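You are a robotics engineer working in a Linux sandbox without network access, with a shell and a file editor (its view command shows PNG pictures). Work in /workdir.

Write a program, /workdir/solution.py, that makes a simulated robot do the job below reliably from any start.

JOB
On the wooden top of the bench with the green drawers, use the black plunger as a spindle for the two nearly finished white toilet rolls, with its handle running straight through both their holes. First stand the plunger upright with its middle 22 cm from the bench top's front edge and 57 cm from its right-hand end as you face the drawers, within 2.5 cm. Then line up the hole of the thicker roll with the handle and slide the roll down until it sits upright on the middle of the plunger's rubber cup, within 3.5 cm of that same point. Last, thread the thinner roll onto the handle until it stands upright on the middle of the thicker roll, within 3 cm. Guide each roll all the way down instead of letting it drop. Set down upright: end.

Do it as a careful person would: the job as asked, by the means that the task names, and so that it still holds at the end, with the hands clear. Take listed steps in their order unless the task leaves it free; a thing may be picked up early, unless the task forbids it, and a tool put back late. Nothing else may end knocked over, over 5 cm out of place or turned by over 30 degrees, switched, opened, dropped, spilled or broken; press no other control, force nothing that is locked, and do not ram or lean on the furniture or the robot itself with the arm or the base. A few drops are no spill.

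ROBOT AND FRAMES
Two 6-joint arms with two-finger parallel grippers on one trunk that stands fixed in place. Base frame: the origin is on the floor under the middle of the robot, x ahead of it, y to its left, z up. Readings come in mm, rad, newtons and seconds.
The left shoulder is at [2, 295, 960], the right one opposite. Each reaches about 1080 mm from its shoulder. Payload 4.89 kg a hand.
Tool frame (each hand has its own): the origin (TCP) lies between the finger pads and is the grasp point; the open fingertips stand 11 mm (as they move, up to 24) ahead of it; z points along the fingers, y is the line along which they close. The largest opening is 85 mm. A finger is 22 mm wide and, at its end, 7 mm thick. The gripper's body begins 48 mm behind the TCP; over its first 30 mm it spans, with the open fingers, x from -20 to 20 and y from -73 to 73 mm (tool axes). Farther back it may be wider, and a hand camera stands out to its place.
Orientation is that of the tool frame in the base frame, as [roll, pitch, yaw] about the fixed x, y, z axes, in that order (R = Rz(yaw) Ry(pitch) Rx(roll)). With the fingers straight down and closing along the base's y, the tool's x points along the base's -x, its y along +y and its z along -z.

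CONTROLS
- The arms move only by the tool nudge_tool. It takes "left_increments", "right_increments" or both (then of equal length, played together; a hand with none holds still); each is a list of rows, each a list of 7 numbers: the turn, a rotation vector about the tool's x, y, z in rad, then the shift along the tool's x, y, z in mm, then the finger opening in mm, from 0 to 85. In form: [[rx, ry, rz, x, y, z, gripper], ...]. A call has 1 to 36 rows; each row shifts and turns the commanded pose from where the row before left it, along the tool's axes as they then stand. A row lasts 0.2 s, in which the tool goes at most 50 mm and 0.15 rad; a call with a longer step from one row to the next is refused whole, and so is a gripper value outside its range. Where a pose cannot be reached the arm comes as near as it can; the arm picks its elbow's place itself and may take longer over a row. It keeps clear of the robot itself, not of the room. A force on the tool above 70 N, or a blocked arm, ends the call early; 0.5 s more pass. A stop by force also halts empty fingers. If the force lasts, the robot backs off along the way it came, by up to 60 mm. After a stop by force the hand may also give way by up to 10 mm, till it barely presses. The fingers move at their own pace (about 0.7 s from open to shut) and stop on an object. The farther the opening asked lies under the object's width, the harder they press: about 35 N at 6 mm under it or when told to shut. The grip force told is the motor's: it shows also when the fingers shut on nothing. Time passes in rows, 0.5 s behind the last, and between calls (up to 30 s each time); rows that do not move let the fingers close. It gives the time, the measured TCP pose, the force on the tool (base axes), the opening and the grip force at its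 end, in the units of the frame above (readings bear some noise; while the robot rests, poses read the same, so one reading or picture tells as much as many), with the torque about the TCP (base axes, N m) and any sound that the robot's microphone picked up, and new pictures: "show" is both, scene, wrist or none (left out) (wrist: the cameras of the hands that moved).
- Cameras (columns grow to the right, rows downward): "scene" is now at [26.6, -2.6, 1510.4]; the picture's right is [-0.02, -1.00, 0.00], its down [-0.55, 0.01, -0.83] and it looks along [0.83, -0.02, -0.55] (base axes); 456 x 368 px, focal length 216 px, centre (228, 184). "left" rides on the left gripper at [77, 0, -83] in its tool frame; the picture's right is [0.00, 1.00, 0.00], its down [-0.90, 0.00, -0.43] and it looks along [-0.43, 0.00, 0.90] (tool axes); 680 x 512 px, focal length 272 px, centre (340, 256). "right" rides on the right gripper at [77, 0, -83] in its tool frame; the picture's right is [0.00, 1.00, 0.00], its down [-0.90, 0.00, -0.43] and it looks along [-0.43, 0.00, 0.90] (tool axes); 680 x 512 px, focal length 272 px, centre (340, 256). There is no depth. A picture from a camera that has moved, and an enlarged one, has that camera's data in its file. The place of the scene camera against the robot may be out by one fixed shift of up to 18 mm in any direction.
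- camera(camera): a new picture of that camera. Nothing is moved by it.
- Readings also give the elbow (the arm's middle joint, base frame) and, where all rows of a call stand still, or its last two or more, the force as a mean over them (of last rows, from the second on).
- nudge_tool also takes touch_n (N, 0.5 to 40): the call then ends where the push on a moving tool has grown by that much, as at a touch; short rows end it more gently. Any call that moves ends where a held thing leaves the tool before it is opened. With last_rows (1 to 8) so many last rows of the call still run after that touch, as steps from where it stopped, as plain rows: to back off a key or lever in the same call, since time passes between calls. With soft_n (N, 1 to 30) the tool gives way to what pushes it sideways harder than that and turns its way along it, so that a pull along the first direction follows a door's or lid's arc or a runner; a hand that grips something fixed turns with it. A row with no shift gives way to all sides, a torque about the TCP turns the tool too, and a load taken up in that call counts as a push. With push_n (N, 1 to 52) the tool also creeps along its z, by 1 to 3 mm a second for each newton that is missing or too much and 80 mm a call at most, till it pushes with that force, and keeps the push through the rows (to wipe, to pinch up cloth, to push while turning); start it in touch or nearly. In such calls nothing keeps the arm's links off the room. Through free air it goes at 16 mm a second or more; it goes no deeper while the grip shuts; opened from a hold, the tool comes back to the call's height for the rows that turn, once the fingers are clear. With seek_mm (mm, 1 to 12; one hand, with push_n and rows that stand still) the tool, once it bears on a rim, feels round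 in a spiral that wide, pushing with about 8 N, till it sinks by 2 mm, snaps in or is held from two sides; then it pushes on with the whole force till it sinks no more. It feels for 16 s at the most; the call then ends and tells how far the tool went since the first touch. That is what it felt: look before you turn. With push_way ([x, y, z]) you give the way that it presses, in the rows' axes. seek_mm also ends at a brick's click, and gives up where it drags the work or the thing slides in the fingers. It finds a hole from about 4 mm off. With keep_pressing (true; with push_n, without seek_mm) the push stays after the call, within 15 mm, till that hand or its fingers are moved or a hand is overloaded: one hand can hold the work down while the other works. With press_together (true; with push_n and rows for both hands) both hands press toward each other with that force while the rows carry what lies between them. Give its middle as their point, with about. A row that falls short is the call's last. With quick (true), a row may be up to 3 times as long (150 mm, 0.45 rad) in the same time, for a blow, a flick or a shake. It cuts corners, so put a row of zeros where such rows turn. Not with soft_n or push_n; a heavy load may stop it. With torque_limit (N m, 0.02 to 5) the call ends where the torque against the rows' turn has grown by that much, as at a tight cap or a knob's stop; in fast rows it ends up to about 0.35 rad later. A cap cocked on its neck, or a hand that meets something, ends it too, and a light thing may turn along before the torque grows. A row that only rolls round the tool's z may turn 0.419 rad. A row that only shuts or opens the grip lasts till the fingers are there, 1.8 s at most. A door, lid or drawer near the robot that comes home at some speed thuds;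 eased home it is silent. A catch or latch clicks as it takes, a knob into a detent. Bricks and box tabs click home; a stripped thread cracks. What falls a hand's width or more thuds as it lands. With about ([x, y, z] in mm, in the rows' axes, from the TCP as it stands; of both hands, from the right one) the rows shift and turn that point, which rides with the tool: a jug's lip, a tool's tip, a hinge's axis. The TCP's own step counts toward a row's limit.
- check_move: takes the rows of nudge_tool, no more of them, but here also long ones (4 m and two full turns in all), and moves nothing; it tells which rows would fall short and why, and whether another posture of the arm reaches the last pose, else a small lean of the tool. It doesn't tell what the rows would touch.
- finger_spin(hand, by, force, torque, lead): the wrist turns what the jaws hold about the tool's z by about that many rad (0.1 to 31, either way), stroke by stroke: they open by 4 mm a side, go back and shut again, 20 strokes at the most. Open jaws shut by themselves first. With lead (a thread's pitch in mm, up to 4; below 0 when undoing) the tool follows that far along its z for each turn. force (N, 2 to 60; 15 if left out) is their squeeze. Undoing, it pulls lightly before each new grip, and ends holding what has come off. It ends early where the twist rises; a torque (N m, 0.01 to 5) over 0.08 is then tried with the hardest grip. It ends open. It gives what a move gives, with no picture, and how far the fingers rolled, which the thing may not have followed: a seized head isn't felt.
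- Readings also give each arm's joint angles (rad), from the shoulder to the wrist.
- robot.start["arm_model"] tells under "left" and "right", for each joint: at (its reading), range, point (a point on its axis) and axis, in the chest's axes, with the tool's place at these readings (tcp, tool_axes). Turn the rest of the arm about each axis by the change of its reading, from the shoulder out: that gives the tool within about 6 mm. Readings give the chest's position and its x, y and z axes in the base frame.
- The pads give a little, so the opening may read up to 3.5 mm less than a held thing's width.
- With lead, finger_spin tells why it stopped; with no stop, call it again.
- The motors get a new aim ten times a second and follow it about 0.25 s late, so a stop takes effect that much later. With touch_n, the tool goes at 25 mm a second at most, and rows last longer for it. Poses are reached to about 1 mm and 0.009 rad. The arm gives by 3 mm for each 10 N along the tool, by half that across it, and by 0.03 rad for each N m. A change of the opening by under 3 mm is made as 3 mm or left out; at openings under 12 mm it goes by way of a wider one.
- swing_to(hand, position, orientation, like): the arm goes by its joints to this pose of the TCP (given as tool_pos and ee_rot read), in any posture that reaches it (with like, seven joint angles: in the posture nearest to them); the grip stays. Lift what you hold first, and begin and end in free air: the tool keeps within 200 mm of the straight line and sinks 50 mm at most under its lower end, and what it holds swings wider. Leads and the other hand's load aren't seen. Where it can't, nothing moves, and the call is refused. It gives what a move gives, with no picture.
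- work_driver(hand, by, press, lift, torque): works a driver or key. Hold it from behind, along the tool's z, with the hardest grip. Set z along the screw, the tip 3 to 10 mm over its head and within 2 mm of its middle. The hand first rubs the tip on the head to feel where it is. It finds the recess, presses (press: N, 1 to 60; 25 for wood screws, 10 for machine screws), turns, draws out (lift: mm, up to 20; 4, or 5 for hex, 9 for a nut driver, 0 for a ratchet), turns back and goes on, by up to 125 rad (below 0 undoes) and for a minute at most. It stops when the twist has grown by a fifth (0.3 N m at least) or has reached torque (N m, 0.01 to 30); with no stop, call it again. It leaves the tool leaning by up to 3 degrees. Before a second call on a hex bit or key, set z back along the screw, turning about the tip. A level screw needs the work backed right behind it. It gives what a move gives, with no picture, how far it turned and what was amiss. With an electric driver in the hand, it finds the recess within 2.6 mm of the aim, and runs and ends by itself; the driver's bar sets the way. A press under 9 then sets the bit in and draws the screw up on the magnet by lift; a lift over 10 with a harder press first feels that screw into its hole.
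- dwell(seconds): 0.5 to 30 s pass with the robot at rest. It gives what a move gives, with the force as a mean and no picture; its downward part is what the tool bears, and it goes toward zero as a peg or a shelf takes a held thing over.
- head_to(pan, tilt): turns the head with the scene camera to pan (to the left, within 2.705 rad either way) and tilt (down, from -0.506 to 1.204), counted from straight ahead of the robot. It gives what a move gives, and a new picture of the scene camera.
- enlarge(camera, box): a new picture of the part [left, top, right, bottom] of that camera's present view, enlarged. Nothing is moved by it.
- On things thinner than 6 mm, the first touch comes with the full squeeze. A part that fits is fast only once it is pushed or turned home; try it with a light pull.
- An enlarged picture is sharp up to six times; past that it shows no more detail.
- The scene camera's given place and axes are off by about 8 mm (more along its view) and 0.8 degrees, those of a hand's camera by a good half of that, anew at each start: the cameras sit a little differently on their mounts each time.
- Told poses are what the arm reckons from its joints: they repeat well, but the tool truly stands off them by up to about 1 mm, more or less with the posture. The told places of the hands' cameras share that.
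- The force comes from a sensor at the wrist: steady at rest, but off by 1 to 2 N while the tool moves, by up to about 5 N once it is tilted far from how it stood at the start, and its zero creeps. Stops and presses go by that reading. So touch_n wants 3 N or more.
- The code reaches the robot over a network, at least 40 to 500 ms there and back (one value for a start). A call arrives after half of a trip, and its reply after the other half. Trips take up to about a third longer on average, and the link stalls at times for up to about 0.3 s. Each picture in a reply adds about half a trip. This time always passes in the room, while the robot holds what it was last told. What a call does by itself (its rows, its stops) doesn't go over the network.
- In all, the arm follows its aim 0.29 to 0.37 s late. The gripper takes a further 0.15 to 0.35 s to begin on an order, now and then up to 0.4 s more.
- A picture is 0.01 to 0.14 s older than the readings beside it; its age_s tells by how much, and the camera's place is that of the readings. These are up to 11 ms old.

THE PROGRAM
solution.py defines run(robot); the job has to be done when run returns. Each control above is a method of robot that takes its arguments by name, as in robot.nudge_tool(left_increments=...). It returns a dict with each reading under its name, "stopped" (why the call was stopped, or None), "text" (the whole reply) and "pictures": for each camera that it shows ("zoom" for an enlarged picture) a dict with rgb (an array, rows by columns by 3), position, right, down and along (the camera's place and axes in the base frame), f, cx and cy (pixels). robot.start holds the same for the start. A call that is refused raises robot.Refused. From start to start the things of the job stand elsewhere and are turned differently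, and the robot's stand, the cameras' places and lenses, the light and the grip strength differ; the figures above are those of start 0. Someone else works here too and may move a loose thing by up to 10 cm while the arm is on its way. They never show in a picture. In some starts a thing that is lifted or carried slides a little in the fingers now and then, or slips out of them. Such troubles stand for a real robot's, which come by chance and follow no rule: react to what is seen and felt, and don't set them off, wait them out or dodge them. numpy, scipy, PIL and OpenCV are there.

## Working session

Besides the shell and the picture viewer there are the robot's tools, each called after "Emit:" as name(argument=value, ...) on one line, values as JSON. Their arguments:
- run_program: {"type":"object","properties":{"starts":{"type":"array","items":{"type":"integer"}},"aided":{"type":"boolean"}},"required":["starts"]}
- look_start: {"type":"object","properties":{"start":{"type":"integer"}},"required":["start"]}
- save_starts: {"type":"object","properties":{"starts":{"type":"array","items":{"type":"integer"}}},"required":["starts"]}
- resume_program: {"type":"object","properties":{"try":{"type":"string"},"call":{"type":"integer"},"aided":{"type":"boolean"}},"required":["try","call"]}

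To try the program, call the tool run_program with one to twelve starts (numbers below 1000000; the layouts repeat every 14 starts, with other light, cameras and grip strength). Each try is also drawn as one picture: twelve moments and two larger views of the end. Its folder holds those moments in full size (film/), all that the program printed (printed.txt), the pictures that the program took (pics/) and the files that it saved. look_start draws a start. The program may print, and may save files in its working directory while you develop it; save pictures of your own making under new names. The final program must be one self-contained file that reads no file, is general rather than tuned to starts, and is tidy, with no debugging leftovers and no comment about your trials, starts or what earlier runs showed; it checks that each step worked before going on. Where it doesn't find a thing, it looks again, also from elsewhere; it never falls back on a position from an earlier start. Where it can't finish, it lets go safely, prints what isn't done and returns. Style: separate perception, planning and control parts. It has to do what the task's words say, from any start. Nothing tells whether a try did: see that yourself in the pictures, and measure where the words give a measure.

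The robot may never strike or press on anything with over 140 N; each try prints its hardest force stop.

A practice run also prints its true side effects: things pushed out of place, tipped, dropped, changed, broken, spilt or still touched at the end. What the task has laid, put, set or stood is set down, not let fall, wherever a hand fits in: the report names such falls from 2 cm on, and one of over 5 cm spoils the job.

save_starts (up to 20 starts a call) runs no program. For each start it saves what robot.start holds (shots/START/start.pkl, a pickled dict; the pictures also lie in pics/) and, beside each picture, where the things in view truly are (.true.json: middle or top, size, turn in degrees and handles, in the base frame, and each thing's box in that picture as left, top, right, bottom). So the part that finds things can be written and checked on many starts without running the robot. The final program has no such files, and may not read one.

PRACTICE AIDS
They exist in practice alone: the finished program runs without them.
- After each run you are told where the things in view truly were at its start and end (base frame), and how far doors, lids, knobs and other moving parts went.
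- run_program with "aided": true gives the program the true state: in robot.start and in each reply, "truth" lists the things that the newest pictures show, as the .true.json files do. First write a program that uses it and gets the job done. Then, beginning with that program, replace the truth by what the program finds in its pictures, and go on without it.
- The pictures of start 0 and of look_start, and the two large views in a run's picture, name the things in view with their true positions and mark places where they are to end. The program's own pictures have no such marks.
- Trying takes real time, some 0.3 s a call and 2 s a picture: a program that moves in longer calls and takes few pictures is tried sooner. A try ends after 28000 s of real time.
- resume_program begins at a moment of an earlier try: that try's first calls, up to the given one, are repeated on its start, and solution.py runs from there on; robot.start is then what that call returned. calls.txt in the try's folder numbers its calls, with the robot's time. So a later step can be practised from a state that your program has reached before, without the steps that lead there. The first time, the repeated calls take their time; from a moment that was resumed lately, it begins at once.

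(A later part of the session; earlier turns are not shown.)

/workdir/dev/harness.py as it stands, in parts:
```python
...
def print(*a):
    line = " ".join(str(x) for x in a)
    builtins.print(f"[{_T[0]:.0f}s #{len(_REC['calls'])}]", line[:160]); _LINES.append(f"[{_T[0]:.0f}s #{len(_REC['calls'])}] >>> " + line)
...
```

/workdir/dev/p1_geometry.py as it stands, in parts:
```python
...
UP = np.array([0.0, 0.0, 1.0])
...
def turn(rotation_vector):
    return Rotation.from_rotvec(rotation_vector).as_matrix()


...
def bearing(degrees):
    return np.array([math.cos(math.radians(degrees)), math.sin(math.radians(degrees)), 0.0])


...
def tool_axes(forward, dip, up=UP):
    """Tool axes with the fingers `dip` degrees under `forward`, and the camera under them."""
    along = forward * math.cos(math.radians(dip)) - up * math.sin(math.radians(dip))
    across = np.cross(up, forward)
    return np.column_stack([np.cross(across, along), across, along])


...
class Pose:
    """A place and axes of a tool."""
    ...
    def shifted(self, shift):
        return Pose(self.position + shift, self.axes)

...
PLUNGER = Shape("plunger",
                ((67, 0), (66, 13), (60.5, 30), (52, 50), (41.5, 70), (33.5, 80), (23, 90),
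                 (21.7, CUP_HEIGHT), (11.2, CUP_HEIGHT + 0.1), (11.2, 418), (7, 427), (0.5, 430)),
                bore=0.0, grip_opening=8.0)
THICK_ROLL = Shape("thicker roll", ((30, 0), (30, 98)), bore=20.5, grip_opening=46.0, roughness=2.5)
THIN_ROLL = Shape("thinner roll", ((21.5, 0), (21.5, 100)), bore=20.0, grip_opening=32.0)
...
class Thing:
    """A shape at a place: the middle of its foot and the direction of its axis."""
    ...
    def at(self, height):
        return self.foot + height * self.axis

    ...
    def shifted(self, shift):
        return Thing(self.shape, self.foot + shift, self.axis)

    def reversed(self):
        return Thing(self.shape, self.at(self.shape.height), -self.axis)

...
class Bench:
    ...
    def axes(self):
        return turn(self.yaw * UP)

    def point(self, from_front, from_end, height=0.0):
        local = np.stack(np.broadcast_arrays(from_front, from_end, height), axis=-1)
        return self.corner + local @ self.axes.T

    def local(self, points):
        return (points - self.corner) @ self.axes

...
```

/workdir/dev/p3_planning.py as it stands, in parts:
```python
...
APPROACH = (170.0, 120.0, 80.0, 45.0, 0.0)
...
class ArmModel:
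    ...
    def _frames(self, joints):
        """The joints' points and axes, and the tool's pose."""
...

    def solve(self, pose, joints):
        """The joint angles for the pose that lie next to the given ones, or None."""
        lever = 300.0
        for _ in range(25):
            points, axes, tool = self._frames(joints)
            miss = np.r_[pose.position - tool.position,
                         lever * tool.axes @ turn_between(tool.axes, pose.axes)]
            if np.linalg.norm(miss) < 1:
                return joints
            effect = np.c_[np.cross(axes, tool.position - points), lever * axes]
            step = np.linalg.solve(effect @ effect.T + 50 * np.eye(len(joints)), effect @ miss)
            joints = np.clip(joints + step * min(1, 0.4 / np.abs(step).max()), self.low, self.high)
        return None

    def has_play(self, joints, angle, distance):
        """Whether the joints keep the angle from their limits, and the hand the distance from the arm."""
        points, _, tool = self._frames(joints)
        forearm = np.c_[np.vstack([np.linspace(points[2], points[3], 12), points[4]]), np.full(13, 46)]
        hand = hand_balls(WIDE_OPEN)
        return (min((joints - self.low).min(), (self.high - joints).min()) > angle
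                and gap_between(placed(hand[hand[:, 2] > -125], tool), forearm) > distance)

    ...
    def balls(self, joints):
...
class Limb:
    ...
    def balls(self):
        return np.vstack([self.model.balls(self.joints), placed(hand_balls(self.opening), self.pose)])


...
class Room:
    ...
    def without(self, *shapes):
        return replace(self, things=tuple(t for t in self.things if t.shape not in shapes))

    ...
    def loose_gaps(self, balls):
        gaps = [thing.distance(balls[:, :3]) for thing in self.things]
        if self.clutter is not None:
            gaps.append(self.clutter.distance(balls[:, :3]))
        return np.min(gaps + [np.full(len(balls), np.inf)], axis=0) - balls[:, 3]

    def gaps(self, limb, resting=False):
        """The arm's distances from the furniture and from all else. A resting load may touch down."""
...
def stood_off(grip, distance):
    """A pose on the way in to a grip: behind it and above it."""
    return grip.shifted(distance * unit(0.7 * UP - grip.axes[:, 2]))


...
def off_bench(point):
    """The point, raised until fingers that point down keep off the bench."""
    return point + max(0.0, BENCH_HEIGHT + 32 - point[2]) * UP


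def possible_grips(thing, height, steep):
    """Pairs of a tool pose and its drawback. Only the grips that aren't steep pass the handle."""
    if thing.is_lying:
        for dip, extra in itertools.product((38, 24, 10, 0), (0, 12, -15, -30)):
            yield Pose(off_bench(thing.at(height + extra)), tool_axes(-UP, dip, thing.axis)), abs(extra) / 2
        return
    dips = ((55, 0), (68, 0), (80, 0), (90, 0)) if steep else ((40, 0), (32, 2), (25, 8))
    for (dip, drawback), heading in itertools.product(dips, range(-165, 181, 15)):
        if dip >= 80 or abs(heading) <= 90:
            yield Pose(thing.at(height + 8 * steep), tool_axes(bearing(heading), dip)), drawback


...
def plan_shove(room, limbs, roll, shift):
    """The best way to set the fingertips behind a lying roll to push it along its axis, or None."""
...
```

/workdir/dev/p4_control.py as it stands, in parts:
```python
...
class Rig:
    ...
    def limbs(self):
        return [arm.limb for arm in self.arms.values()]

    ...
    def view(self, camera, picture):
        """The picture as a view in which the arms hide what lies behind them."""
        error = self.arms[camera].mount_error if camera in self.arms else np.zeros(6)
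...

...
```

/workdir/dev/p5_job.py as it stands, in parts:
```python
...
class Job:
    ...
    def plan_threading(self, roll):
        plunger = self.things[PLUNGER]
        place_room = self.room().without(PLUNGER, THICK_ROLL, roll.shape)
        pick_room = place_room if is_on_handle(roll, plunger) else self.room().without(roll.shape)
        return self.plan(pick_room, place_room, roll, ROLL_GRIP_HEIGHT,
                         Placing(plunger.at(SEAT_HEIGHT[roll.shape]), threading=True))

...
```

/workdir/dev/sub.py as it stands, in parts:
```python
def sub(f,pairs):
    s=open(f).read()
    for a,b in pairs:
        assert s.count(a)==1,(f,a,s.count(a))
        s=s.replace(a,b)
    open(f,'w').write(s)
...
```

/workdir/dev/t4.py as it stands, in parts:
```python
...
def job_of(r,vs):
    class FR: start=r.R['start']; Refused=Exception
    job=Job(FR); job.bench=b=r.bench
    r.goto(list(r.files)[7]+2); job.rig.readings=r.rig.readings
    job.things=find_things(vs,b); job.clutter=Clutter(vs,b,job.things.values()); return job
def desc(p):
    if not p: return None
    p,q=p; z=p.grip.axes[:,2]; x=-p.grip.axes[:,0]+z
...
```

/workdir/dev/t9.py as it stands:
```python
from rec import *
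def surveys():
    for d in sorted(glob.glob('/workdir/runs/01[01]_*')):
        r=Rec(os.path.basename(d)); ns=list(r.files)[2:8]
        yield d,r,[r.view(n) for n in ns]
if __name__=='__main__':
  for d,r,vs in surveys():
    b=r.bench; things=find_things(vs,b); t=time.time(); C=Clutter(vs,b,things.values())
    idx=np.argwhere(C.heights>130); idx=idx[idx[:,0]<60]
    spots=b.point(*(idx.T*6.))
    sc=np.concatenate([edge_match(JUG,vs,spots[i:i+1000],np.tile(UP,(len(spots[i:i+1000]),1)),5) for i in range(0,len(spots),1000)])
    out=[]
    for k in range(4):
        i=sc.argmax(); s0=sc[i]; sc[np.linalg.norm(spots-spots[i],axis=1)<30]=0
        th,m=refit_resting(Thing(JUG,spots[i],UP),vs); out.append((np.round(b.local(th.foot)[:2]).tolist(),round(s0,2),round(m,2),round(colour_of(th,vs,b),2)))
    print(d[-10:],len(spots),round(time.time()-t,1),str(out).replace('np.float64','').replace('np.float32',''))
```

```bash
cd /workdir/dev; cat p4_control.py p5_job.py
```

```text
# ======================================================================================
# Control: the arms
# ======================================================================================

TOUCH = 4.0


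class Rig:
    """The robot's two arms, and its newest readings."""

    def __init__(self, robot):
        self.robot = robot
        self.readings = robot.start
        self.arms = {name: Arm(self, name) for name in ("left", "right")}

    def call(self, control, **arguments):
        try:
            reply = getattr(self.robot, control)(**arguments)
        except self.robot.Refused as refusal:
            raise Setback(f"{control} was refused: {refusal}") from refusal
        if "left_tool_pos" in reply:
            self.readings = reply
        return reply

    @property
    def limbs(self):
        return [arm.limb for arm in self.arms.values()]

    def other(self, arm):
        return next(other for other in self.arms.values() if other is not arm)

    def view(self, camera, picture):
        """The picture as a view in which the arms hide what lies behind them."""
        error = self.arms[camera].mount_error if camera in self.arms else np.zeros(6)
        return View(picture, error).blocked_by(np.vstack([limb.balls() for limb in self.limbs]))

    def look_round(self, pan, tilt):
        return self.view("scene", self.call("head_to", pan=pan, tilt=tilt)["pictures"]["scene"])


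class Arm:
    """Moves one arm, and knows what its hand holds (`load`, in the tool frame)."""

    def __init__(self, rig, name):
        self.rig, self.name = rig, name
        start = rig.readings
        chest = Pose(np.array(start["chest position"]), np.array(start["chest axes"]).T)
        self.model = ArmModel(start["arm_model"][name], chest, self.pose)
        self.mount_error = np.zeros(6)
        self.opening = self.spread = WIDE_OPEN
        self.load = None

    def _reading(self, name):
        return np.array(self.rig.readings[f"{self.name}_{name}"], float)

    @property
    def pose(self):
        return Pose(self._reading("tool_pos"),
                    Rotation.from_euler("xyz", self._reading("ee_rot")).as_matrix())

    @property
    def limb(self):
        return Limb(self.name, self.model, self._reading("joint angles")[self.model.used], self.pose,
                    min(float(self._reading("finger_gap")), WIDE_OPEN), self.load)

    @property
    def held(self):
        return self.load.carried_by(self.pose)

    def picture(self):
        return self.rig.call("camera", camera=self.name)["pictures"][self.name]

    def look(self):
        return self.rig.view(self.name, self.picture())

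    def _play(self, poses, **options):
        """Go through the poses, a row to each, and come to rest. Returns why it stopped, or None."""
        rows = [[*turn_between(a.axes, b.axes), *((b.position - a.position) @ a.axes), self.opening]
                for a, b in itertools.pairwise([self.pose, *poses, poses[-1]])]
        for first in range(0, len(rows), 36):
            increments = {f"{self.name}_increments": np.array(rows[first:first + 36]).tolist()}
            stopped = self.rig.call("nudge_tool", **increments, **options)["stopped"]
            self._check_hold(stopped)
            if stopped:
                return stopped
        return None

    def _check_hold(self, stopped):
        if self.load is not None and ("left the tool" in (stopped or "") or not self._feels_thing()):
            lost, self.load = self.held, None
            raise Setback(f"the {lost.shape.name} has slipped out of the fingers", lost)

    def _feels_thing(self):
        return self._reading("finger_gap") > self.opening + 1.5 and self._reading("grasp_force") > 1.5

    def move(self, goal, gently=False):
        """A straight move that starts and ends softly."""
        start = self.pose
        pace = 0.55 if gently or self.load is not None else 1.0
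        steps = start.steps_to(goal, 30 * pace, 0.09 * pace)
        shares = (1 - np.cos(np.linspace(0, math.pi, steps + 1)[1:])) / 2
        stopped = self._play([start.towards(goal, share) for share in shares])
        if stopped or self.pose.steps_to(goal, 5, 0.04) > 1:
            raise Setback(f"the {self.name} arm didn't arrive: {stopped or 'it fell short'}")

    def feel(self, shift, step):
        """A slow, straight move that ends early at a touch. Returns whether there was one."""
        start, steps = self.pose, max(1, math.ceil(np.linalg.norm(shift) / step))
        poses = [start.shifted(share * shift) for share in np.linspace(0, 1, steps + 1)[1:]]
        return self._play(poses, touch_n=TOUCH) is not None

    def _set_fingers(self, opening):
        self.opening = opening
        self.rig.call("nudge_tool", **{f"{self.name}_increments": [[0.0] * 6 + [opening]]})

    def grip(self, thing):
        self._set_fingers(thing.shape.grip_opening)
        if not self._feels_thing():
            raise Setback(f"the fingers have missed the {thing.shape.name}")
        self.load = thing.relative_to(self.pose)

    def release(self, spread=None):
        """Open the fingers to the spread, or else as far as they were open before the grip."""
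        self.load, self.spread = None, spread or self.spread
        if self.opening != self.spread:
            self._set_fingers(self.spread)


# ======================================================================================
# The job
# ======================================================================================

# Viewpoints as (arm, from the front edge, from the right end, height, heading, dip).
CALIBRATION_VIEWS = ((-80, 530, 30), (-120, 560, 20), (-60, 600, 35))
FRONT_VIEWS = (("right", -25, 400, 450, 0, 90), ("right", -25, 100, 450, 0, 90),
               ("left", -50, 700, 450, 0, 90), ("left", -25, 1000, 450, 0, 90))
CLOSE_VIEWS = (("right", 130, 400, 340, 0, 85), ("right", 110, 170, 340, 0, 85))
SPARE_VIEWS = (("right", -60, 480, 340, -20, 65), ("right", -70, 100, 300, 30, 55),
               ("left", -70, 680, 340, 20, 60), ("left", -70, 1000, 340, -35, 55))
RESTING_PLACES = (("right", -90, 200, 420, 0, 45), ("left", -90, 950, 420, 0, 45))

STEPS = (PLUNGER, THICK_ROLL, THIN_ROLL)
GOAL_TOLERANCE = 12.0
MAX_ROUNDS = 14


class Job:
    """Looks at the bench, does the first step that is still open, and looks again."""

    def __init__(self, robot):
        self.rig = Rig(robot)
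        self.bench = None
        self.clutter = None
        self.things = {}
        self.last_known = {}
        self.calibrated = set()
        self.set_down = set()
        self.tried_grips = []

    # ---- moving about ----

    def room(self, arm=None):
        other = None if arm is None else self.rig.other(arm).limb.balls()
        return Room(self.bench, self.clutter, tuple(self.things.values()), other)

    def travel(self, arm, goal):
        """Take a clear way to the goal. Returns whether there was one."""
        route = plan_route(self.room(arm), arm.limb, goal)
        for pose in route or ():
            arm.move(pose)
        return route is not None

    def go_to(self, name, from_front, from_end, height, heading, dip):
        axes = self.bench.axes @ tool_axes(bearing(heading), dip)
        return self.travel(self.rig.arms[name],
                           Pose(self.bench.point(from_front, from_end, height), axes))

    def views_from(self, viewpoints):
        return [self.rig.arms[place[0]].look() for place in viewpoints if self.go_to(*place)]

    def rest(self):
        for place in RESTING_PLACES:
            self.go_to(*place)

    def withdraw(self, arm):
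        """Straight up, which is clear of all that stands on the bench wherever it has got to."""
        room = replace(self.room(arm), things=())
        margin = min(GRIP_MARGIN, room.clearance(arm.limb) - 2)
        rise = BENCH_HEIGHT + PLUNGER.height + 100 - arm.pose.position[2]
        for height in np.arange(rise, 10, -25):
            if sweep(room, arm.limb, arm.pose.shifted(height * UP), margin):
                arm.move(arm.pose.shifted(height * UP), gently=True)
                return

    # ---- looking ----

    def locate_bench(self):
        views = [self.rig.view(*item) for item in self.rig.robot.start["pictures"].items()]
        self.bench = find_bench(views)
        for pan, tilt in ((-0.3, 0.75), (0.2, 0.7), (-0.55, 0.6)):
            if self.bench is None:
                views.append(self.rig.look_round(pan, tilt))
                self.bench = find_bench(views)
        if self.bench is None:
            raise Setback("the bench isn't in sight")

    def calibrate(self, name, from_end):
        arm = self.rig.arms[name]
        for from_front, height, dip in CALIBRATION_VIEWS:
            if self.go_to(name, from_front, from_end, height, 0, dip):
                error = find_mount_error(arm.picture())
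                if error is not None:
                    arm.mount_error = error
                    self.calibrated.add(name)
                    return
        print(f"The {name} camera couldn't be calibrated; its told place is used.")

    def survey(self):
        """Find the bench, the three things and the clutter anew."""
        if self.bench is None:
            self.locate_bench()
        for name, from_end in (("left", 850), ("right", 300)):
            if name not in self.calibrated:
                self.calibrate(name, from_end)
        views = self.views_from(FRONT_VIEWS)
        things = find_things(views, self.bench)
        if any(shape not in things for shape in STEPS):
            views += self.views_from(SPARE_VIEWS)
            things = find_things(views, self.bench, thorough=True)
        if PLUNGER not in things:
            raise Setback("the plunger isn't to be seen standing on the bench")
        self.things, self.clutter = things, Clutter(views, self.bench, things.values())
        close = self.views_from(CLOSE_VIEWS)
        self.rest()
        bench = find_bench(close if len(close) > 1 else close + views, self.bench)
        if bench is None:
            raise Setback("the bench's edges aren't to be seen")
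        self.bench, views = bench, views + close
        things.update(find_things(views, bench, thorough=True))
        self.things = {shape: with_same_top(thing, self.last_known.get(shape, thing))
                       for shape, thing in things.items()}
        self.last_known.update(self.things)
        self.clutter = Clutter(views, bench, self.things.values())

    def confirm(self, thing, views):
        """Refine a resting thing's place; it must still be about where it was."""
        others = balls_of(other for other in self.things.values() if other.shape is not thing.shape)
        thing, match = refit_resting(thing, [view.blocked_by(others) for view in views])
        LOG("confirm", thing=thing, match=match, colour=colour_of(thing, views, self.bench))
        if match < LEAST_MATCH:
            raise Setback(f"the {thing.shape.name} is no longer where it was")
        self.things[thing.shape] = thing
        return thing

    def measure_load(self, arm):
        """See from both hands how the load sits in the fingers. Returns the two views."""
        views = [arm.look(), self.rig.other(arm).look()]
        held, match = refit_held(arm.load, arm.pose, arm.limb.opening, views)
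        LOG("held", thing=held, match=match)
        if match < LEAST_MATCH:
            raise Setback(f"it isn't clear how the {held.shape.name} sits in the fingers")
        arm.load = held.relative_to(arm.pose)
        return [view.blocked_by(held.balls()) for view in views]

    # ---- taking and placing ----

    def plan(self, pick_room, place_room, thing, height, place, steep=False):
        """Plan a transfer. Each earlier try of a grip counts against it."""
        grips = [(grip, drawback + 25 * sum(grip.steps_to(tried, 15, 0.1) == 1
                                            for tried in self.tried_grips))
                 for grip, drawback in possible_grips(thing, height, steep)]
        plan = plan_transfer(pick_room, place_room, self.rig.limbs, thing, grips, place)
        LOG("plan", plan=plan and (plan[0].arm, np.round(plan[0].grip.position), np.round(plan[0].grip.axes[:, 2], 2), plan[0].spread, np.round(plan[1].foot), plan[1].heading))
        return plan

    def post_watcher(self, arm, load, picking, placing):
        """Set the other hand where its camera sees the placing from the side."""
        watcher = self.rig.other(arm)
        poses = [arm.pose, picking.grip, stood_off(picking.grip, picking.approach[0]),
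                 stood_off(placing.pose(load), APPROACH[0]),
                 *(placing.pose(load, share * placing.rise) for share in (0, 0.5, 1))]
        limbs = [arm.limb.at(pose) for pose in poses]
        swept = np.vstack([limb.balls() for limb in limbs if limb is not None]) + (0, 0, 0, 20)
        height = max(0.7 * placing.rise + 65, 220 if load.shape is PLUNGER else 170)
        for pose in plan_watching(replace(self.room(), other_arm=swept), watcher.limb,
                                  placing.foot + height * UP, placing.heading)[:8]:
            if self.travel(watcher, pose):
                return
        raise Setback("there is no place to watch from")

    def close_in(self, arm, thing, picking):
        """Bring the hand to the thing, looking again at each stop. Returns the thing as last seen."""
        if not self.travel(arm, stood_off(picking.grip, picking.approach[0])):
            raise Setback(f"there is no clear way to the {thing.shape.name}")
        arm.release(picking.spread)
        planned = thing.middle
        for distance in (*picking.approach[1:], 0.0):
            thing = self.confirm(thing, [arm.look()])
            goal = stood_off(picking.grip.shifted(thing.middle - planned), distance)
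            if arm.pose.steps_to(goal, 1.5, 0.02) > 1:
                arm.move(goal, gently=True)
        return thing

    def pick(self, arm, thing, picking):
        arm.grip(self.close_in(arm, thing, picking))
        del self.things[thing.shape]
        self.set_down.discard(thing.shape)

    def is_threaded(self, arm):
        return PLUNGER in self.things and is_on_handle(arm.held, self.things[PLUNGER])

    def lift(self, arm):
        """Raise the load off the bench, or off the handle."""
        clear = PLUNGER.height + OVER_HANDLE if self.is_threaded(arm) else LIFT
        rise = BENCH_HEIGHT + clear - arm.held.balls()[:, 2].min() + 14
        if rise > 5:
            arm.move(arm.pose.shifted(rise * UP))

    def carry(self, arm, placing):
        """Take the load to above its place: low over the bench, and up only next to the plunger."""
        self.lift(arm)
        if placing.threading:
            self.confirm(self.things[PLUNGER], [self.rig.other(arm).look()])
            inward = (placing.foot - arm.held.middle) * (1, 1, 0)
            spare = np.linalg.norm(inward) - 150
            if spare > 20:
                self.travel(arm, arm.pose.shifted(spare * unit(inward)))
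        if not self.travel(arm, placing.pose(arm.load, placing.rise)):
            raise Setback(f"there is no clear way with the {arm.load.shape.name}")

    def line_up(self, arm, placing):
        """Bring the load upright and right over its place. Returns the height that is left."""
        for _ in range(4):
            views = self.measure_load(arm)
            height = arm.held.foot[2] - placing.foot[2]
            over_tip = placing.threading and height > placing.rise - OVER_HANDLE - 5
            if over_tip:
                self.confirm(self.things[PLUNGER], views)
            if placing.threading:
                placing = replace(placing, foot=self.things[PLUNGER].at(SEAT_HEIGHT[arm.load.shape]))
                if not passes_handle(arm.limb, placing):
                    raise Setback(f"the {arm.load.shape.name} has shifted too far in the fingers")
            leeway = 2 if height < 6 else 1
            if (level_distance(arm.held.foot, placing.foot) < leeway * (2.5 if placing.threading else 4)
                    and arm.held.lean < 1.5 + leeway):
                break
            arm.move(placing.pose(arm.load, max(height, placing.rise - 10 if over_tip else 15)))
        return arm.held.foot[2] - placing.foot[2]

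    def guide_down(self, arm, placing):
        """Lower the load in stages, lining it up before each, until its place bears it."""
        touched = False
        for _ in range(14):
            height = self.line_up(arm, placing)
            above_tip = height - placing.rise + OVER_HANDLE
            entering = placing.threading and above_tip > -15
            if height < (6 if touched else 2):
                return
            if entering and touched:
                arm.move(placing.pose(arm.load, placing.rise))
                touched = False
            elif entering:
                touched = arm.feel(-(above_tip + 40) * UP, step=4)
            elif height > 70:
                arm.move(arm.pose.shifted(-min(height - 40, 140) * UP), gently=True)
                touched = False
            else:
                # The thinner roll can be pressed into the other one's hole with hardly any force.
                beyond = 1.0 if placing.threading and arm.load.shape is THIN_ROLL else 6.0
                touched = arm.feel(-(height + beyond) * UP, step=2)
        raise Setback(f"the {arm.load.shape.name} won't go down")

    def place(self, arm, placing):
        self.guide_down(arm, placing)
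        thing = arm.held
        arm.release(WIDE_OPEN)
        self.things[thing.shape] = self.last_known[thing.shape] = thing
        self.set_down.add(thing.shape)
        arm.move(stood_off(arm.pose, APPROACH[0]), gently=True)

    def transfer(self, thing, picking, placing):
        arm = self.rig.arms[picking.arm]
        self.tried_grips.append(picking.grip)
        self.post_watcher(arm, thing.relative_to(picking.grip), picking, placing)
        self.pick(arm, thing, picking)
        self.carry(arm, placing)
        self.place(arm, placing)

    # ---- the steps ----

    def move_aside(self, roll):
        """Stand a roll on a free spot, where it is out of the way and easy to take."""
        print(f"Moving the {roll.shape.name} to a free spot.")
        room = self.room().without(roll.shape)
        for spot, steep in itertools.product(free_spots(room, roll)[:4], (False, True)):
            plan = self.plan(room, room, roll, ROLL_GRIP_HEIGHT, Placing(spot), steep)
            if plan is not None:
                self.transfer(roll, *plan)
                return
        raise Setback(f"no hand fits round the {roll.shape.name}")

    def stand_plunger(self):
        plunger = self.things[PLUNGER]
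        rolls = [self.things[shape] for shape in SEAT_HEIGHT if shape in self.things]
        threaded = [roll.shape for roll in rolls if is_on_handle(roll, plunger)]
        on_goal = Thing(PLUNGER, self.bench.goal, UP)
        for roll in rolls:
            if roll.shape not in threaded and gap_between(roll.balls(), on_goal.balls()) < 10:
                self.move_aside(roll)
                return
        print("Standing the plunger on its spot.")
        room = self.room().without(PLUNGER, *threaded)
        bare_from = max((SEAT_HEIGHT[shape] + shape.height for shape in threaded), default=0)
        plan = self.plan(room, room, plunger, max(HANDLE_GRIP_HEIGHT, bare_from + 65),
                         Placing(self.bench.goal))
        if plan is None:
            raise Setback("no hand fits round the plunger")
        for shape in threaded:
            del self.things[shape]
        self.transfer(plunger, *plan)

    def plan_threading(self, roll):
        plunger = self.things[PLUNGER]
        place_room = self.room().without(PLUNGER, THICK_ROLL, roll.shape)
        pick_room = place_room if is_on_handle(roll, plunger) else self.room().without(roll.shape)
        return self.plan(pick_room, place_room, roll, ROLL_GRIP_HEIGHT,
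                         Placing(plunger.at(SEAT_HEIGHT[roll.shape]), threading=True))

    def shove_free(self, roll):
        """Push a lying roll along its axis to where it can be taken. Returns whether there was a way."""
        for distance in (50, -50, 80, -80, 120, -120, 170, -170):
            shift = distance * roll.axis
            picking = plan_shove(self.room(), self.rig.limbs, roll, shift)
            if picking and self.plan_threading(roll.shifted(shift)):
                print(f"Pushing the {roll.shape.name} to where a hand fits round it.")
                arm = self.rig.arms[picking.arm]
                self.close_in(arm, roll, picking)
                arm.feel(shift + 8 * unit(shift), step=4)
                arm.move(arm.pose.shifted(-6 * unit(shift)), gently=True)
                arm.move(stood_off(arm.pose, APPROACH[2]), gently=True)
                arm.release(WIDE_OPEN)
                return True
        return False

    def thread(self, shape):
        """Thread the roll with its former top up if that can be done, or make it easier to take."""
        if shape not in self.things:
            raise Setback(f"the {shape.name} isn't to be seen on the bench")
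        found = self.things[shape]
        for roll in (found, found.reversed()) if found.is_lying else (found,):
            plan = self.plan_threading(roll)
            if plan is not None:
                print(f"Threading the {shape.name}.")
                self.transfer(roll, *plan)
                return
            if roll.is_lying and self.shove_free(roll):
                return
        self.move_aside(found)

    def is_done(self, shape):
        """Whether the thing was set down by hand and is seen where it belongs."""
        if shape not in self.things or shape not in self.set_down:
            return False
        if shape is PLUNGER:
            return level_distance(self.things[shape].foot, self.bench.goal) < GOAL_TOLERANCE
        return is_on_handle(self.things[shape], self.things[PLUNGER])

    # ---- setbacks ----

    def put_away(self, arm):
        """Stand the plunger on its spot or a roll on a free one; failing that, on what is under it."""
        with self.setbacks_noted():
            self.measure_load(arm)
        with self.setbacks_noted():
            self.lift(arm)
            spots = [self.bench.goal] if arm.load.shape is PLUNGER else free_spots(self.room(), arm.held)
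            for spot in spots:
                _, placing = plan_placing(self.room(arm), arm.limb, Placing(spot)) or (0, None)
                if placing and self.travel(arm, placing.pose(arm.load, placing.rise)):
                    self.place(arm, placing)
                    return
        if arm.load is not None:
            arm.feel(-max(arm.held.foot[2] - BENCH_HEIGHT + 8, 1) * UP, step=3)

    def recover(self):
        """Empty both hands safely and lift them clear."""
        for arm in self.rig.arms.values():
            with self.setbacks_noted():
                if arm.load is not None:
                    self.put_away(arm)
            with self.setbacks_noted():
                arm.release()
        for arm in self.rig.arms.values():
            with self.setbacks_noted():
                if self.bench is not None:
                    self.withdraw(arm)
                arm.release(WIDE_OPEN)
        self.rig.call("dwell", seconds=1.5)

    def note(self, setback):
        print(f"Setback: {setback}.")
        if setback.lost is not None:
            self.last_known[setback.lost.shape] = setback.lost

    @contextlib.contextmanager
    def setbacks_noted(self):
        try:
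            yield
        except Setback as setback:
            self.note(setback)

    def run(self):
        shapes = STEPS
        for rounds_left in range(MAX_ROUNDS, -1, -1):
            try:
                self.survey()
                shapes = [shape for shape in STEPS if not self.is_done(shape)]
                if not shapes or not rounds_left:
                    break
                if shapes[0] is PLUNGER:
                    self.stand_plunger()
                else:
                    self.thread(shapes[0])
            except Setback as setback:
                self.note(setback)
                self.recover()
        if shapes:
            print("Not in place:", ", ".join(shape.name for shape in shapes))
        else:
            miss = level_distance(self.things[PLUNGER].foot, self.bench.goal)
            print(f"Done: the plunger stands {miss:.0f} mm from its spot, with both rolls on it.")


def run(robot):
    Job(robot).run()
```

```bash
cd /workdir/dev; sed -n 134,200p p2_perception.py; cat harness.py x_drop.py t15.py t4.py
```

```text
    contrast = sample(grey, pixels + 5 * outward) - sample(grey, pixels - 5 * outward)
    error[:3] = shifts[np.clip(contrast, -50, 50).mean(axis=1).argmax()]
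    spread = np.array([4, 4, 4, 0.006, 0.006, 0.006])
    for reach in (7, 5, 3, 3):
        pixels = project(error[:3], error[3:])
        steps = np.arange(-reach - 0.5, reach + 0.6, 0.25)
        profile = sample(grey, pixels[:, None] + outward[:, None] * steps[:, None])
        rise = profile[:, 4:] - profile[:, :-4]
        near = np.abs(np.arange(rise.shape[1]) - rise.argmax(axis=1)[:, None]) < 7
        weight = np.maximum(rise - 0.5 * rise.max(axis=1, keepdims=True), 0) * near + 1e-9
        found = pixels + outward * (weight @ steps[2:-2] / weight.sum(axis=1))[:, None]
        clear = (rise.max(axis=1) > 8) & ((pixels > 3) & (pixels < 2 * centre - 3)).all(axis=1)

        def misses(guess):
            return ((project(guess[:3], guess[3:]) - found) * outward).sum(axis=1)[clear]

        error = least_squares(lambda guess: np.r_[misses(guess), 0.3 * guess / spread], error,
                              loss="cauchy", f_scale=reach / 6, x_scale=spread).x
    return error if (np.abs(misses(error)) < 0.6).sum() > len(points) / 2 else None


def find_bench(views, near=None):
    """The bench top from the step in colour along its front edge and its right-hand end."""
    def contrast(corners, yaws, front, gap):
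        inward = np.c_[np.cos(yaws), np.sin(yaws), 0 * yaws][:, None]
        leftward = np.cross(UP, inward)
        along, across = (leftward, inward) if front else (inward, leftward)
        points = corners[:, None] + along * np.linspace(10, 900 if front else 380, 60)[:, None]
        total, count = 0.0, 15.0
        for view in views:
            (inner, seen), (outer, too) = (view.project(points + side * gap * across)
                                           for side in (1, -1))
            step = sample(view.yellowness, inner) - sample(view.yellowness, outer)
            total = total + (np.clip(step, -0.25, 0.25) * (seen & too)).sum(axis=1)
            count = count + (seen & too).sum(axis=1)
        return total / count

    if near is None:
        bench = Bench(np.array([650.0, -500.0, BENCH_HEIGHT]), 0.0)
        stages = ((240, 0.3, 500, 16), (24, 0.03, 24, 8))
    else:
        bench = near
        stages = ((45, 0.05, 45, 7), (6, 0.008, 6, 2.5))
    for depth, swing, width, gap in stages:
        shifts, swings = np.mgrid[-depth:depth:31j, -swing:swing:21j].reshape(2, -1)
        yaws = bench.yaw + swings
        corners = bench.point(shifts, 450) - 450 * np.c_[-np.sin(yaws), np.cos(yaws), 0 * yaws]
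        front = contrast(corners, yaws, True, gap)
        bench = Bench(corners[front.argmax()], yaws[front.argmax()])
        corners = bench.point(0, np.linspace(-width, width, 101))
        end = contrast(corners, np.full(len(corners), bench.yaw), False, gap)
        bench = Bench(corners[end.argmax()], bench.yaw)
    return bench if min(front.max(), end.max()) > 0.035 else None


class Outline:
    """The edges of one shape in one view, for many places (feet and axes) at once."""

    def __init__(self, shape, view, feet, axes, spacing=7.0):
        self.feet, self.axes = feet[:, None], axes[:, None]
        self.eye = view.position
        offsets = self.eye - self.feet
        self.eye_height = (offsets * self.axes).sum(axis=-1)
        beside = offsets - self.eye_height[..., None] * self.axes
        self.eye_radius = np.linalg.norm(beside, axis=-1) + 1e-6
        self.facing = beside / self.eye_radius[..., None]
        self.sideways = np.cross(self.axes, self.facing)


# ---------------- dev harness (not in the final program) ----------------
import pickle, time, builtins
np.set_printoptions(suppress=True)
_REC = dict(calls=[], log=[])
_NAMES = {"plunger": "plunger", "thicker roll": "toilet roll", "thinner roll": "roll end"}
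_LINES = []
_TRUTH = {}
_T = [0.0]
MAX_ROUNDS = 7
def print(*a):
    line = " ".join(str(x) for x in a)
    builtins.print(f"[{_T[0]:.0f}s #{len(_REC['calls'])}]", line[:160]); _LINES.append(f"[{_T[0]:.0f}s #{len(_REC['calls'])}] >>> " + line)
def LOG(tag, **kw):
    text = ""
    th = kw.get("thing")
    if th is not None:
        text = f"{th.shape.name} {np.round(th.middle, 1)} lean {th.lean:.1f}"
        t = _TRUTH.get(_NAMES[th.shape.name])
        if t: text += f" ERR {np.round(th.middle - t['centre'], 1)} tilt {t['tilt']}"
    rest = {k: (round(float(v), 2) if isinstance(v, (float, np.floating)) else v) for k, v in kw.items() if k != "thing"}
    _LINES.append(f"[{_T[0]:.0f}s #{len(_REC['calls'])}] {tag} {text} {rest}".replace("np.float64", "").replace("np.float32", ""))
    _REC["log"].append((len(_REC["calls"]), tag, {k: ((v.shape.name, v.foot, v.axis) if isinstance(v, Thing) else v) for k, v in kw.items()}))
class _Spy:
    def __init__(self, robot):
        self._r = robot; self.start = robot.start; self.Refused = robot.Refused
    def __getattr__(self, name):
        def call(**kw):
            r = getattr(self._r, name)(**kw)
            _T[0] = r.get("time", _T[0])
            for t in r.get("truth") or []: _TRUTH[t["name"]] = t
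            light = {k: v for k, v in r.items() if k not in ("pictures", "text")}
            light["pictures"] = {c: {k: v for k, v in p.items() if k != "rgb"} for c, p in (r.get("pictures") or {}).items()}
            _REC["calls"].append((name, kw, light))
            if name == "nudge_tool":
                h = "left" if "left_increments" in kw else "right"
                _LINES.append(f"[{_T[0]:.0f}s #{len(_REC['calls'])}]     {h} rows {len(kw[h + '_increments'])} -> {np.round(r[h + '_tool_pos'])} gap {r[h + '_finger_gap']} {r[h + '_grasp_force']}N f {r[h + '_ft_force']} {'touch' if 'touch_n' in kw else ''} {(r['stopped'] or '')[:70]}")
            return r
        return call
def run(robot):
    t0 = time.process_time()
    job = Job(_Spy(robot))
    try:
        job.run()
    finally:
        _REC["errors"] = {n: a.mount_error for n, a in job.rig.arms.items()}
        _REC["bench"] = job.bench and (job.bench.corner, job.bench.yaw)
        _REC["start"] = {k: v for k, v in robot.start.items() if k != "pictures"}
        pickle.dump(_REC, open("rec.pkl", "wb"))
        open("log.txt", "w").write("\n".join(_LINES) + f"\ncpu {time.process_time() - t0:.0f}\n")

# dev: force a drop once per run; the case is chosen from the start's plunger place
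_orig_run = run
def run(robot):
    T = {t["name"]: t for t in robot.start["truth"]}
    key = (round(T["toilet roll"]["centre"][0]), round(T["toilet roll"]["centre"][1]))
    shape, phase = CASES[key]
    done = []
    def drop(arm):
        done.append(1); print("FORCED DROP", shape.name, phase)
        arm.rig.call("nudge_tool", **{f"{arm.name}_increments": [[0.0] * 6 + [70.0]]})
        arm.rig.call("nudge_tool", **{f"{arm.name}_increments": [[0.0] * 6 + [arm.opening]]})
        lost, arm.load = arm.held, None
        raise Setback("forced", lost)
    old_move = Arm.move
    def move(self, goal, gently=False):
        if not done and self.load is not None and self.load.shape is shape:
            z0, z1 = self.pose.position[2], goal.position[2]
            if phase != "handle" and z1 - z0 > 200:
                old_move(self, self.pose.towards(goal, phase)); drop(self)
            if phase == "handle" and z0 - z1 > 50:
                old_move(self, self.pose.towards(goal, 0.3)); drop(self)
        old_move(self, goal, gently)
    Arm.move = move
    _orig_run(robot)
CASES = {(706, -263): (THICK_ROLL, "handle"), (649, -306): (THIN_ROLL, "handle"), (691, -190): (THICK_ROLL, 0.6), (651, -247): (THIN_ROLL, 0.6), (634, -250): (THIN_ROLL, 0.95), (721, -214): (THICK_ROLL, 0.95)}
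from t4 import *
r=Rec(sys.argv[1]); vs=[r.view(n) for n in list(r.files)[2:8]]; job=job_of(r,vs); b=job.bench
sh={'thin':THIN_ROLL,'thick':THICK_ROLL}[sys.argv[2]]
job.things[PLUNGER]=Thing(PLUNGER,b.goal,UP)
if sh is THIN_ROLL: job.things[THICK_ROLL]=Thing(THICK_ROLL,b.goal+116*UP,UP)
rng=np.random.default_rng(0); res=[]; t0=time.time()
while time.time()-t0<420:
    # topple from the climb point, then roll till something stops it
    p=b.goal-150*bearing(rng.uniform(10,75)); a=rng.choice([0,0,180])+rng.normal(10,25)
    th=Thing(sh,p+sh.radius*UP+sh.radius*bearing(a),bearing(a)); job.things.pop(sh,None); room=job.room()
    if room.loose_gaps(th.balls()).min()<-2: continue
    d=bearing(a+rng.choice([90,-90]))
    for k in range(int(rng.uniform(0,230)/2)):
        if room.loose_gaps(th.shifted(2*d).balls()).min()<-1: break
        th=th.shifted(2*d)
    if b.local(th.middle)[0]<15: continue
    job.things[sh]=th; g=room.loose_gaps(th.balls()).min(); how='NONE'
    for name,roll in (('',th),('rev-',th.reversed())):
        if job.plan_threading(roll): how=name+'direct'; break
        ok=next((dd for dd in (50,-50,80,-80,120,-120,170,-170) if plan_shove(job.room(),job.rig.limbs,roll,dd*roll.axis) and job.plan_threading(roll.shifted(dd*roll.axis))),None)
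        if ok: how=name+'shove'; break
    res.append((round(g),*np.round(b.local(th.middle)[:2]).astype(int).tolist(),round(a),how))
import collections; print(sys.argv[1:],collections.Counter(x[-1] for x in res)); print(sorted(x for x in res if x[-1] not in('direct','shove')))
from t9 import *
def job_of(r,vs):
    class FR: start=r.R['start']; Refused=Exception
    job=Job(FR); job.bench=b=r.bench
    r.goto(list(r.files)[7]+2); job.rig.readings=r.rig.readings
    job.things=find_things(vs,b); job.clutter=Clutter(vs,b,job.things.values()); return job
def desc(p):
    if not p: return None
    p,q=p; z=p.grip.axes[:,2]; x=-p.grip.axes[:,0]+z
    return (p.arm,'head',round(math.degrees(math.atan2(x[1],x[0]))),'dip',round(math.degrees(math.asin(min(1,-z[2])))),'spread',p.spread,'place',q.heading)
def try_roll(job,sh):
    b=job.bench; seat=SEAT_HEIGHT[sh]; room=job.room().without(sh); roll=job.things[sh]
    p=job.plan(room,job.room().without(PLUNGER,THICK_ROLL,sh),roll,72,Placing(b.goal+seat*UP,True))
    if p: return 'direct',p
    sp=free_spots(room,roll)
    for spot,steep in itertools.product(sp[:4],(False,True)):
        p=job.plan(room,room,roll,72,Placing(spot),steep)
        if p: return 'aside%d %s'%(steep,b.local(spot)[:2]),p
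    return 'NONE',None
if __name__=='__main__':
  for d,r,vs in surveys():
    job=job_of(r,vs); b=job.bench; print(d[-10:],b.corner)
    t=time.time();room=job.room().without(PLUNGER);print('  plunger',desc(job.plan(room,room,job.things[PLUNGER],230,Placing(b.goal))),round(time.time()-t,1))
    job.things[PLUNGER]=Thing(PLUNGER,b.goal,UP)
    for sh in (THICK_ROLL,THIN_ROLL):
        t=time.time(); how,p=try_roll(job,sh); print('  ',sh.name,b.local(job.things[sh].foot)[:2],how,desc(p),round(time.time()-t,1))
        job.things[sh]=Thing(sh,b.goal+SEAT_HEIGHT[sh]*UP,UP)
```

```bash
cd /workdir/dev; ls ../runs | tail -30 | tr '\n' ' '; cat > t17.py <<'EOF'
from t4 import *
r=Rec(sys.argv[1]); vs=[r.view(n) for n in list(r.files)[2:8]]; job=job_of(r,vs); b=job.bench
sh=THIN_ROLL
job.things[PLUNGER]=Thing(PLUNGER,b.goal,UP)
job.things[THICK_ROLL]=Thing(THICK_ROLL,b.goal+116*UP,UP)
for l in job.rig.limbs: print(l.name,np.round(l.joints,2),np.round(l.model.low,2),np.round(l.model.high,2))
def why(room,limb,poses,resting=False):
    for i,pose in enumerate(poses):
        limb=limb.at(pose)
        if limb is None: return f'{i}:IK'
        if not limb.model.has_play(limb.joints,0.25,44): return f'{i}:play{np.round(limb.joints,1)}'
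        f,re=room.gaps(limb,resting)
        if min(f,re)<4: return f'{i}:gap {f:.0f} {re:.0f}'
    return 'ok'+str(np.round(limb.joints,1))
for a in (180,150,210):
    th=Thing(sh,b.point(160,320)+sh.radius*UP-50*bearing(a),bearing(a)); job.things[sh]=th
    room=job.room().without(sh)
    print('heading',a)
    for grip,_ in list(possible_grips(th,72,False))[::4]:
        for l in job.rig.limbs[1:]:
            poses=[stood_off(grip,d) for d in APPROACH[::-1]]
            print('  ',np.round(grip.axes[:,2],2),l.name,why(room,l,poses))
EOF
python3 t17.py ../runs/014_start10 2>&1 | tail -30
```

```text
009_start13 009_start18 009_start5 009_start7 009_start8 010_start0 011_start1 011_start2 011_start3 011_start4 011_start5 011_start8 012_start8 013_start1 013_start13 013_start5 013_start6 013_start7 013_start8 014_start10 014_start11 014_start12 014_start5 014_start9 015_start0 015_start10 015_start11 015_start2 015_start3 015_start9 left [-0.5   0.04  1.09  1.13  1.57 -0.49] [-2.97 -1.66  0.03 -1.15 -2.97 -3.05] [2.97 1.95 2.86 4.76 2.97 3.05]
right [ 0.1   0.41  1.75  2.96  0.8  -0.6 ] [-2.97 -1.66  0.03 -1.15 -2.97 -3.05] [2.97 1.95 2.86 4.76 2.97 3.05]
heading 180
   [ 0.62 -0.   -0.79] right 0:play[ 0.3  0.5  1.9  3.1  1.7 -2.9]
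   [ 0.41 -0.   -0.91] right 0:play[ 0.2  0.5  1.8  2.7  1.7 -2.9]
   [ 0.17 -0.   -0.98] right 0:play[ 0.2  0.5  1.6  2.3  1.6 -2.9]
   [ 0. -0. -1.] right 0:play[ 0.2  0.6  1.4  2.   1.6 -2.9]
heading 150
   [ 0.53 -0.31 -0.79] right ok[ 0.5  0.3  1.6  2.4  2.1 -2.3]
   [ 0.35 -0.2  -0.91] right ok[ 0.4  0.4  1.5  2.1  1.9 -2.3]
   [ 0.15 -0.09 -0.98] right ok[ 0.3  0.4  1.3  1.8  1.7 -2.4]
   [ 0. -0. -1.] right ok[ 0.2  0.5  1.1  1.6  1.6 -2.4]
heading 210
   [ 0.53  0.31 -0.79] right 0:IK
   [ 0.35  0.2  -0.91] right 0:IK
   [ 0.15  0.09 -0.98] right 0:IK
   [ 0.  0. -1.] right 0:IK
```

```bash
cd /workdir/dev; nproc; cp -r /workdir/dev /workdir/dev_bak_ctx4 2>/dev/null; cat sub.py; python3 - <<'EOF'
from sub import *
sub('p3_planning.py',[
("""    def solve(self, pose, joints):
        \"\"\"The joint angles for the pose that lie next to the given ones, or None.\"\"\"
""","""    def tool_at(self, joints):
        return self._frames(joints)[2]

    def solve(self, pose, joints):
        \"\"\"The joint angles for the pose that lie next to the given ones, or None.

        The last joint goes the other way round where it can't reach the pose the short way.
        \"\"\"
"""),
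("""            joints = np.clip(joints + step * min(1, 0.4 / np.abs(step).max()), self.low, self.high)
""","""            joints = joints + step * min(1, 0.4 / np.abs(step).max())
            joints = np.r_[np.clip(joints, self.low, self.high)[:5], math.remainder(joints[5], math.tau)]
"""),
("""        return (min((joints - self.low).min(), (self.high - joints).min()) > angle
""","""        play = np.minimum(joints - self.low, self.high - joints)
        return (play[:5].min() > angle and play[5] > angle / 3
"""),
("""        for dip, extra in itertools.product((38, 24, 10, 0), (0, 12, -15, -30)):
            yield Pose(off_bench(thing.at(height + extra)), tool_axes(-UP, dip, thing.axis)), abs(extra) / 2
""","""        for dip, extra, lean, skew in itertools.product((38, 24, 10, 0), (0, 12, -15, -30), (0, -15, 15), (0, -12, 12)):
            axes = turn(math.radians(skew) * UP) @ turn(math.radians(lean) * thing.axis) @ tool_axes(-UP, dip, thing.axis)
            yield Pose(off_bench(thing.at(height + extra)), axes), abs(extra) / 2 + abs(lean) + 2 * abs(skew)
"""),
])
EOF
cat > t15.py <<'EOF'
from t4 import *
import pickle, multiprocessing as mp
r=Rec(sys.argv[1]); vs=[r.view(n) for n in list(r.files)[2:8]]; job=job_of(r,vs); b=job.bench
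sh={'thin':THIN_ROLL,'thick':THICK_ROLL}[sys.argv[2]]
job.things[PLUNGER]=Thing(PLUNGER,b.goal,UP)
if sh is THIN_ROLL: job.things[THICK_ROLL]=Thing(THICK_ROLL,b.goal+116*UP,UP)
rng=np.random.default_rng(0); cases=[]
while len(cases)<int(sys.argv[3]):
    p=b.goal-150*bearing(rng.uniform(10,75)); a=rng.choice([0,0,180])+rng.normal(10,25)
    th=Thing(sh,p+sh.radius*UP+sh.radius*bearing(a),bearing(a)); job.things.pop(sh,None); room=job.room()
    if room.loose_gaps(th.balls()).min()<-2: continue
    d=bearing(a+rng.choice([90,-90]))
    for k in range(int(rng.uniform(0,230)/2)):
        if room.loose_gaps(th.shifted(2*d).balls()).min()<-1: break
        th=th.shifted(2*d)
    if b.local(th.middle)[0]<15: continue
    cases.append((th.foot,a,room.loose_gaps(th.balls()).min()))
def one(c):
    foot,a,g=c; th=Thing(sh,foot,bearing(a)); job.things[sh]=th; how='NONE'
    for name,roll in (('',th),('rev-',th.reversed())):
        if job.plan_threading(roll): how=name+'direct'; break
        ok=hasattr(job,'shove_free') and next((dd for dd in (50,-50,80,-80,120,-120,170,-170) if plan_shove(job.room(),job.rig.limbs,roll,dd*roll.axis) and job.plan_threading(roll.shifted(dd*roll.axis))),None)
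        if ok: how=name+'shove'; break
    return (round(g),*np.round(b.local(th.middle)[:2]).astype(int).tolist(),round(a),how)
t0=time.time()
with mp.Pool(4) as P: res=P.map(one,cases,1)
import collections; print(sys.argv[1:],dict(collections.Counter(x[-1] for x in res)),round(time.time()-t0)); print(' '.join('%d/%d,%d/%d:%s'%(x[:4]+(x[4][:5],)) for x in sorted(x for x in res if x[-1] not in('direct',))[:24]))
EOF
export OMP_NUM_THREADS=1 OPENBLAS_NUM_THREADS=1; python3 t15.py ../runs/014_start10 thin 100; python3 t15.py ../runs/014_start10 thick 100
```

```text
2
def sub(f,pairs):
    s=open(f).read()
    for a,b in pairs:
        assert s.count(a)==1,(f,a,s.count(a))
        s=s.replace(a,b)
    open(f,'w').write(s)
def between(f,start,end,new):
    s=open(f).read(); a=s.index(start); b=s.index(end,a) if end else len(s)
    open(f,'w').write(s[:a]+new+s[b:])
Still running in the background as job /tmp/bash_jobs.1000/0fc67799ada0 (pid 4036).
```

```bash
cat /tmp/bash_jobs.1000/0fc67799ada0/stdout; kill -- -$(cat /tmp/bash_jobs.1000/0fc67799ada0/pid); cd /workdir/dev; cat > t18.py <<'EOF'
from t4 import *
import cProfile,pstats
r=Rec(sys.argv[1]); vs=[r.view(n) for n in list(r.files)[2:8]]; job=job_of(r,vs); b=job.bench
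sh=THIN_ROLL
job.things[PLUNGER]=Thing(PLUNGER,b.goal,UP)
job.things[THICK_ROLL]=Thing(THICK_ROLL,b.goal+116*UP,UP)
a=190
th=Thing(sh,b.point(160,320)+sh.radius*UP-50*bearing(a),bearing(a)); job.things[sh]=th
pr=cProfile.Profile(); pr.enable(); p=job.plan_threading(th); pr.disable(); print(desc(p))
pstats.Stats(pr).sort_stats('cumtime').print_stats(22)
EOF
OMP_NUM_THREADS=1 python3 t18.py ../runs/014_start10 2>&1 | cut -c1-150 | tail -32
```

```text
2
def sub(f,pairs):
    s=open(f).read()
    for a,b in pairs:
        assert s.count(a)==1,(f,a,s.count(a))
        s=s.replace(a,b)
    open(f,'w').write(s)
def between(f,start,end,new):
    s=open(f).read(); a=s.index(start); b=s.index(end,a) if end else len(s)
    open(f,'w').write(s[:a]+new+s[b:])
['../runs/014_start10', 'thin', '100'] {'direct': 92, 'rev-direct': 8} 910
-2/208,473/27:rev-d -1/202,464/13:rev-d -1/206,465/18:rev-d 0/160,501/-20:rev-d 0/181,484/1:rev-d 0/194,480/8:rev-d 1/158,505/-27:rev-d 1/198,465/12:rev-d
('left', 'head', -170, 'dip', 66, 'spread', 85.0, 'place', -15)
         29464526 function calls in 29.065 seconds

   Ordered by: cumulative time
   List reduced from 210 to 22 due to restriction <22>

   ncalls  tottime  percall  cumtime  percall filename:lineno(function)
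        1    0.000    0.000   29.101   29.101 /workdir/dev/p5_job.py:296(plan_threading)
        1    0.000    0.000   29.101   29.101 /workdir/dev/p5_job.py:141(plan)
        1    0.006    0.006   29.086   29.086 /workdir/dev/p3_planning.py:320(plan_transfer)
     3767    0.072    0.000   27.730    0.007 /workdir/dev/p3_planning.py:174(merit)
      184    0.028    0.000   21.882    0.119 /workdir/dev/p3_planning.py:305(plan_placing)
     9623    0.080    0.000   13.133    0.001 /workdir/dev/p3_planning.py:159(gaps)
    10950    0.030    0.000   13.027    0.001 /workdir/dev/p3_planning.py:114(at)
    10950    0.985    0.000   12.838    0.001 /workdir/dev/p3_planning.py:58(solve)
      288    0.015    0.000    7.191    0.025 /workdir/dev/p3_planning.py:291(plan_picking)
     3066    0.383    0.000    5.367    0.002 /workdir/dev/p1_geometry.py:148(balls)
    70123    3.812    0.000    4.502    0.000 /workdir/dev/p3_planning.py:44(_frames)
     9623    0.047    0.000    4.073    0.000 /workdir/dev/p3_planning.py:122(balls)
    50304    1.013    0.000    3.870    0.000 /workdir/dev/p1_geometry.py:39(turn_between)
     9623    0.365    0.000    3.562    0.000 /workdir/dev/p3_planning.py:90(balls)
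    49056    0.179    0.000    2.853    0.000 /workdir/dev/p1_geometry.py:171(_across)
     9623    0.098    0.000    2.722    0.000 /workdir/dev/p3_planning.py:153(loose_gaps)
    10196    0.234    0.000    2.165    0.000 /workdir/dev/p3_planning.py:76(has_play)
```

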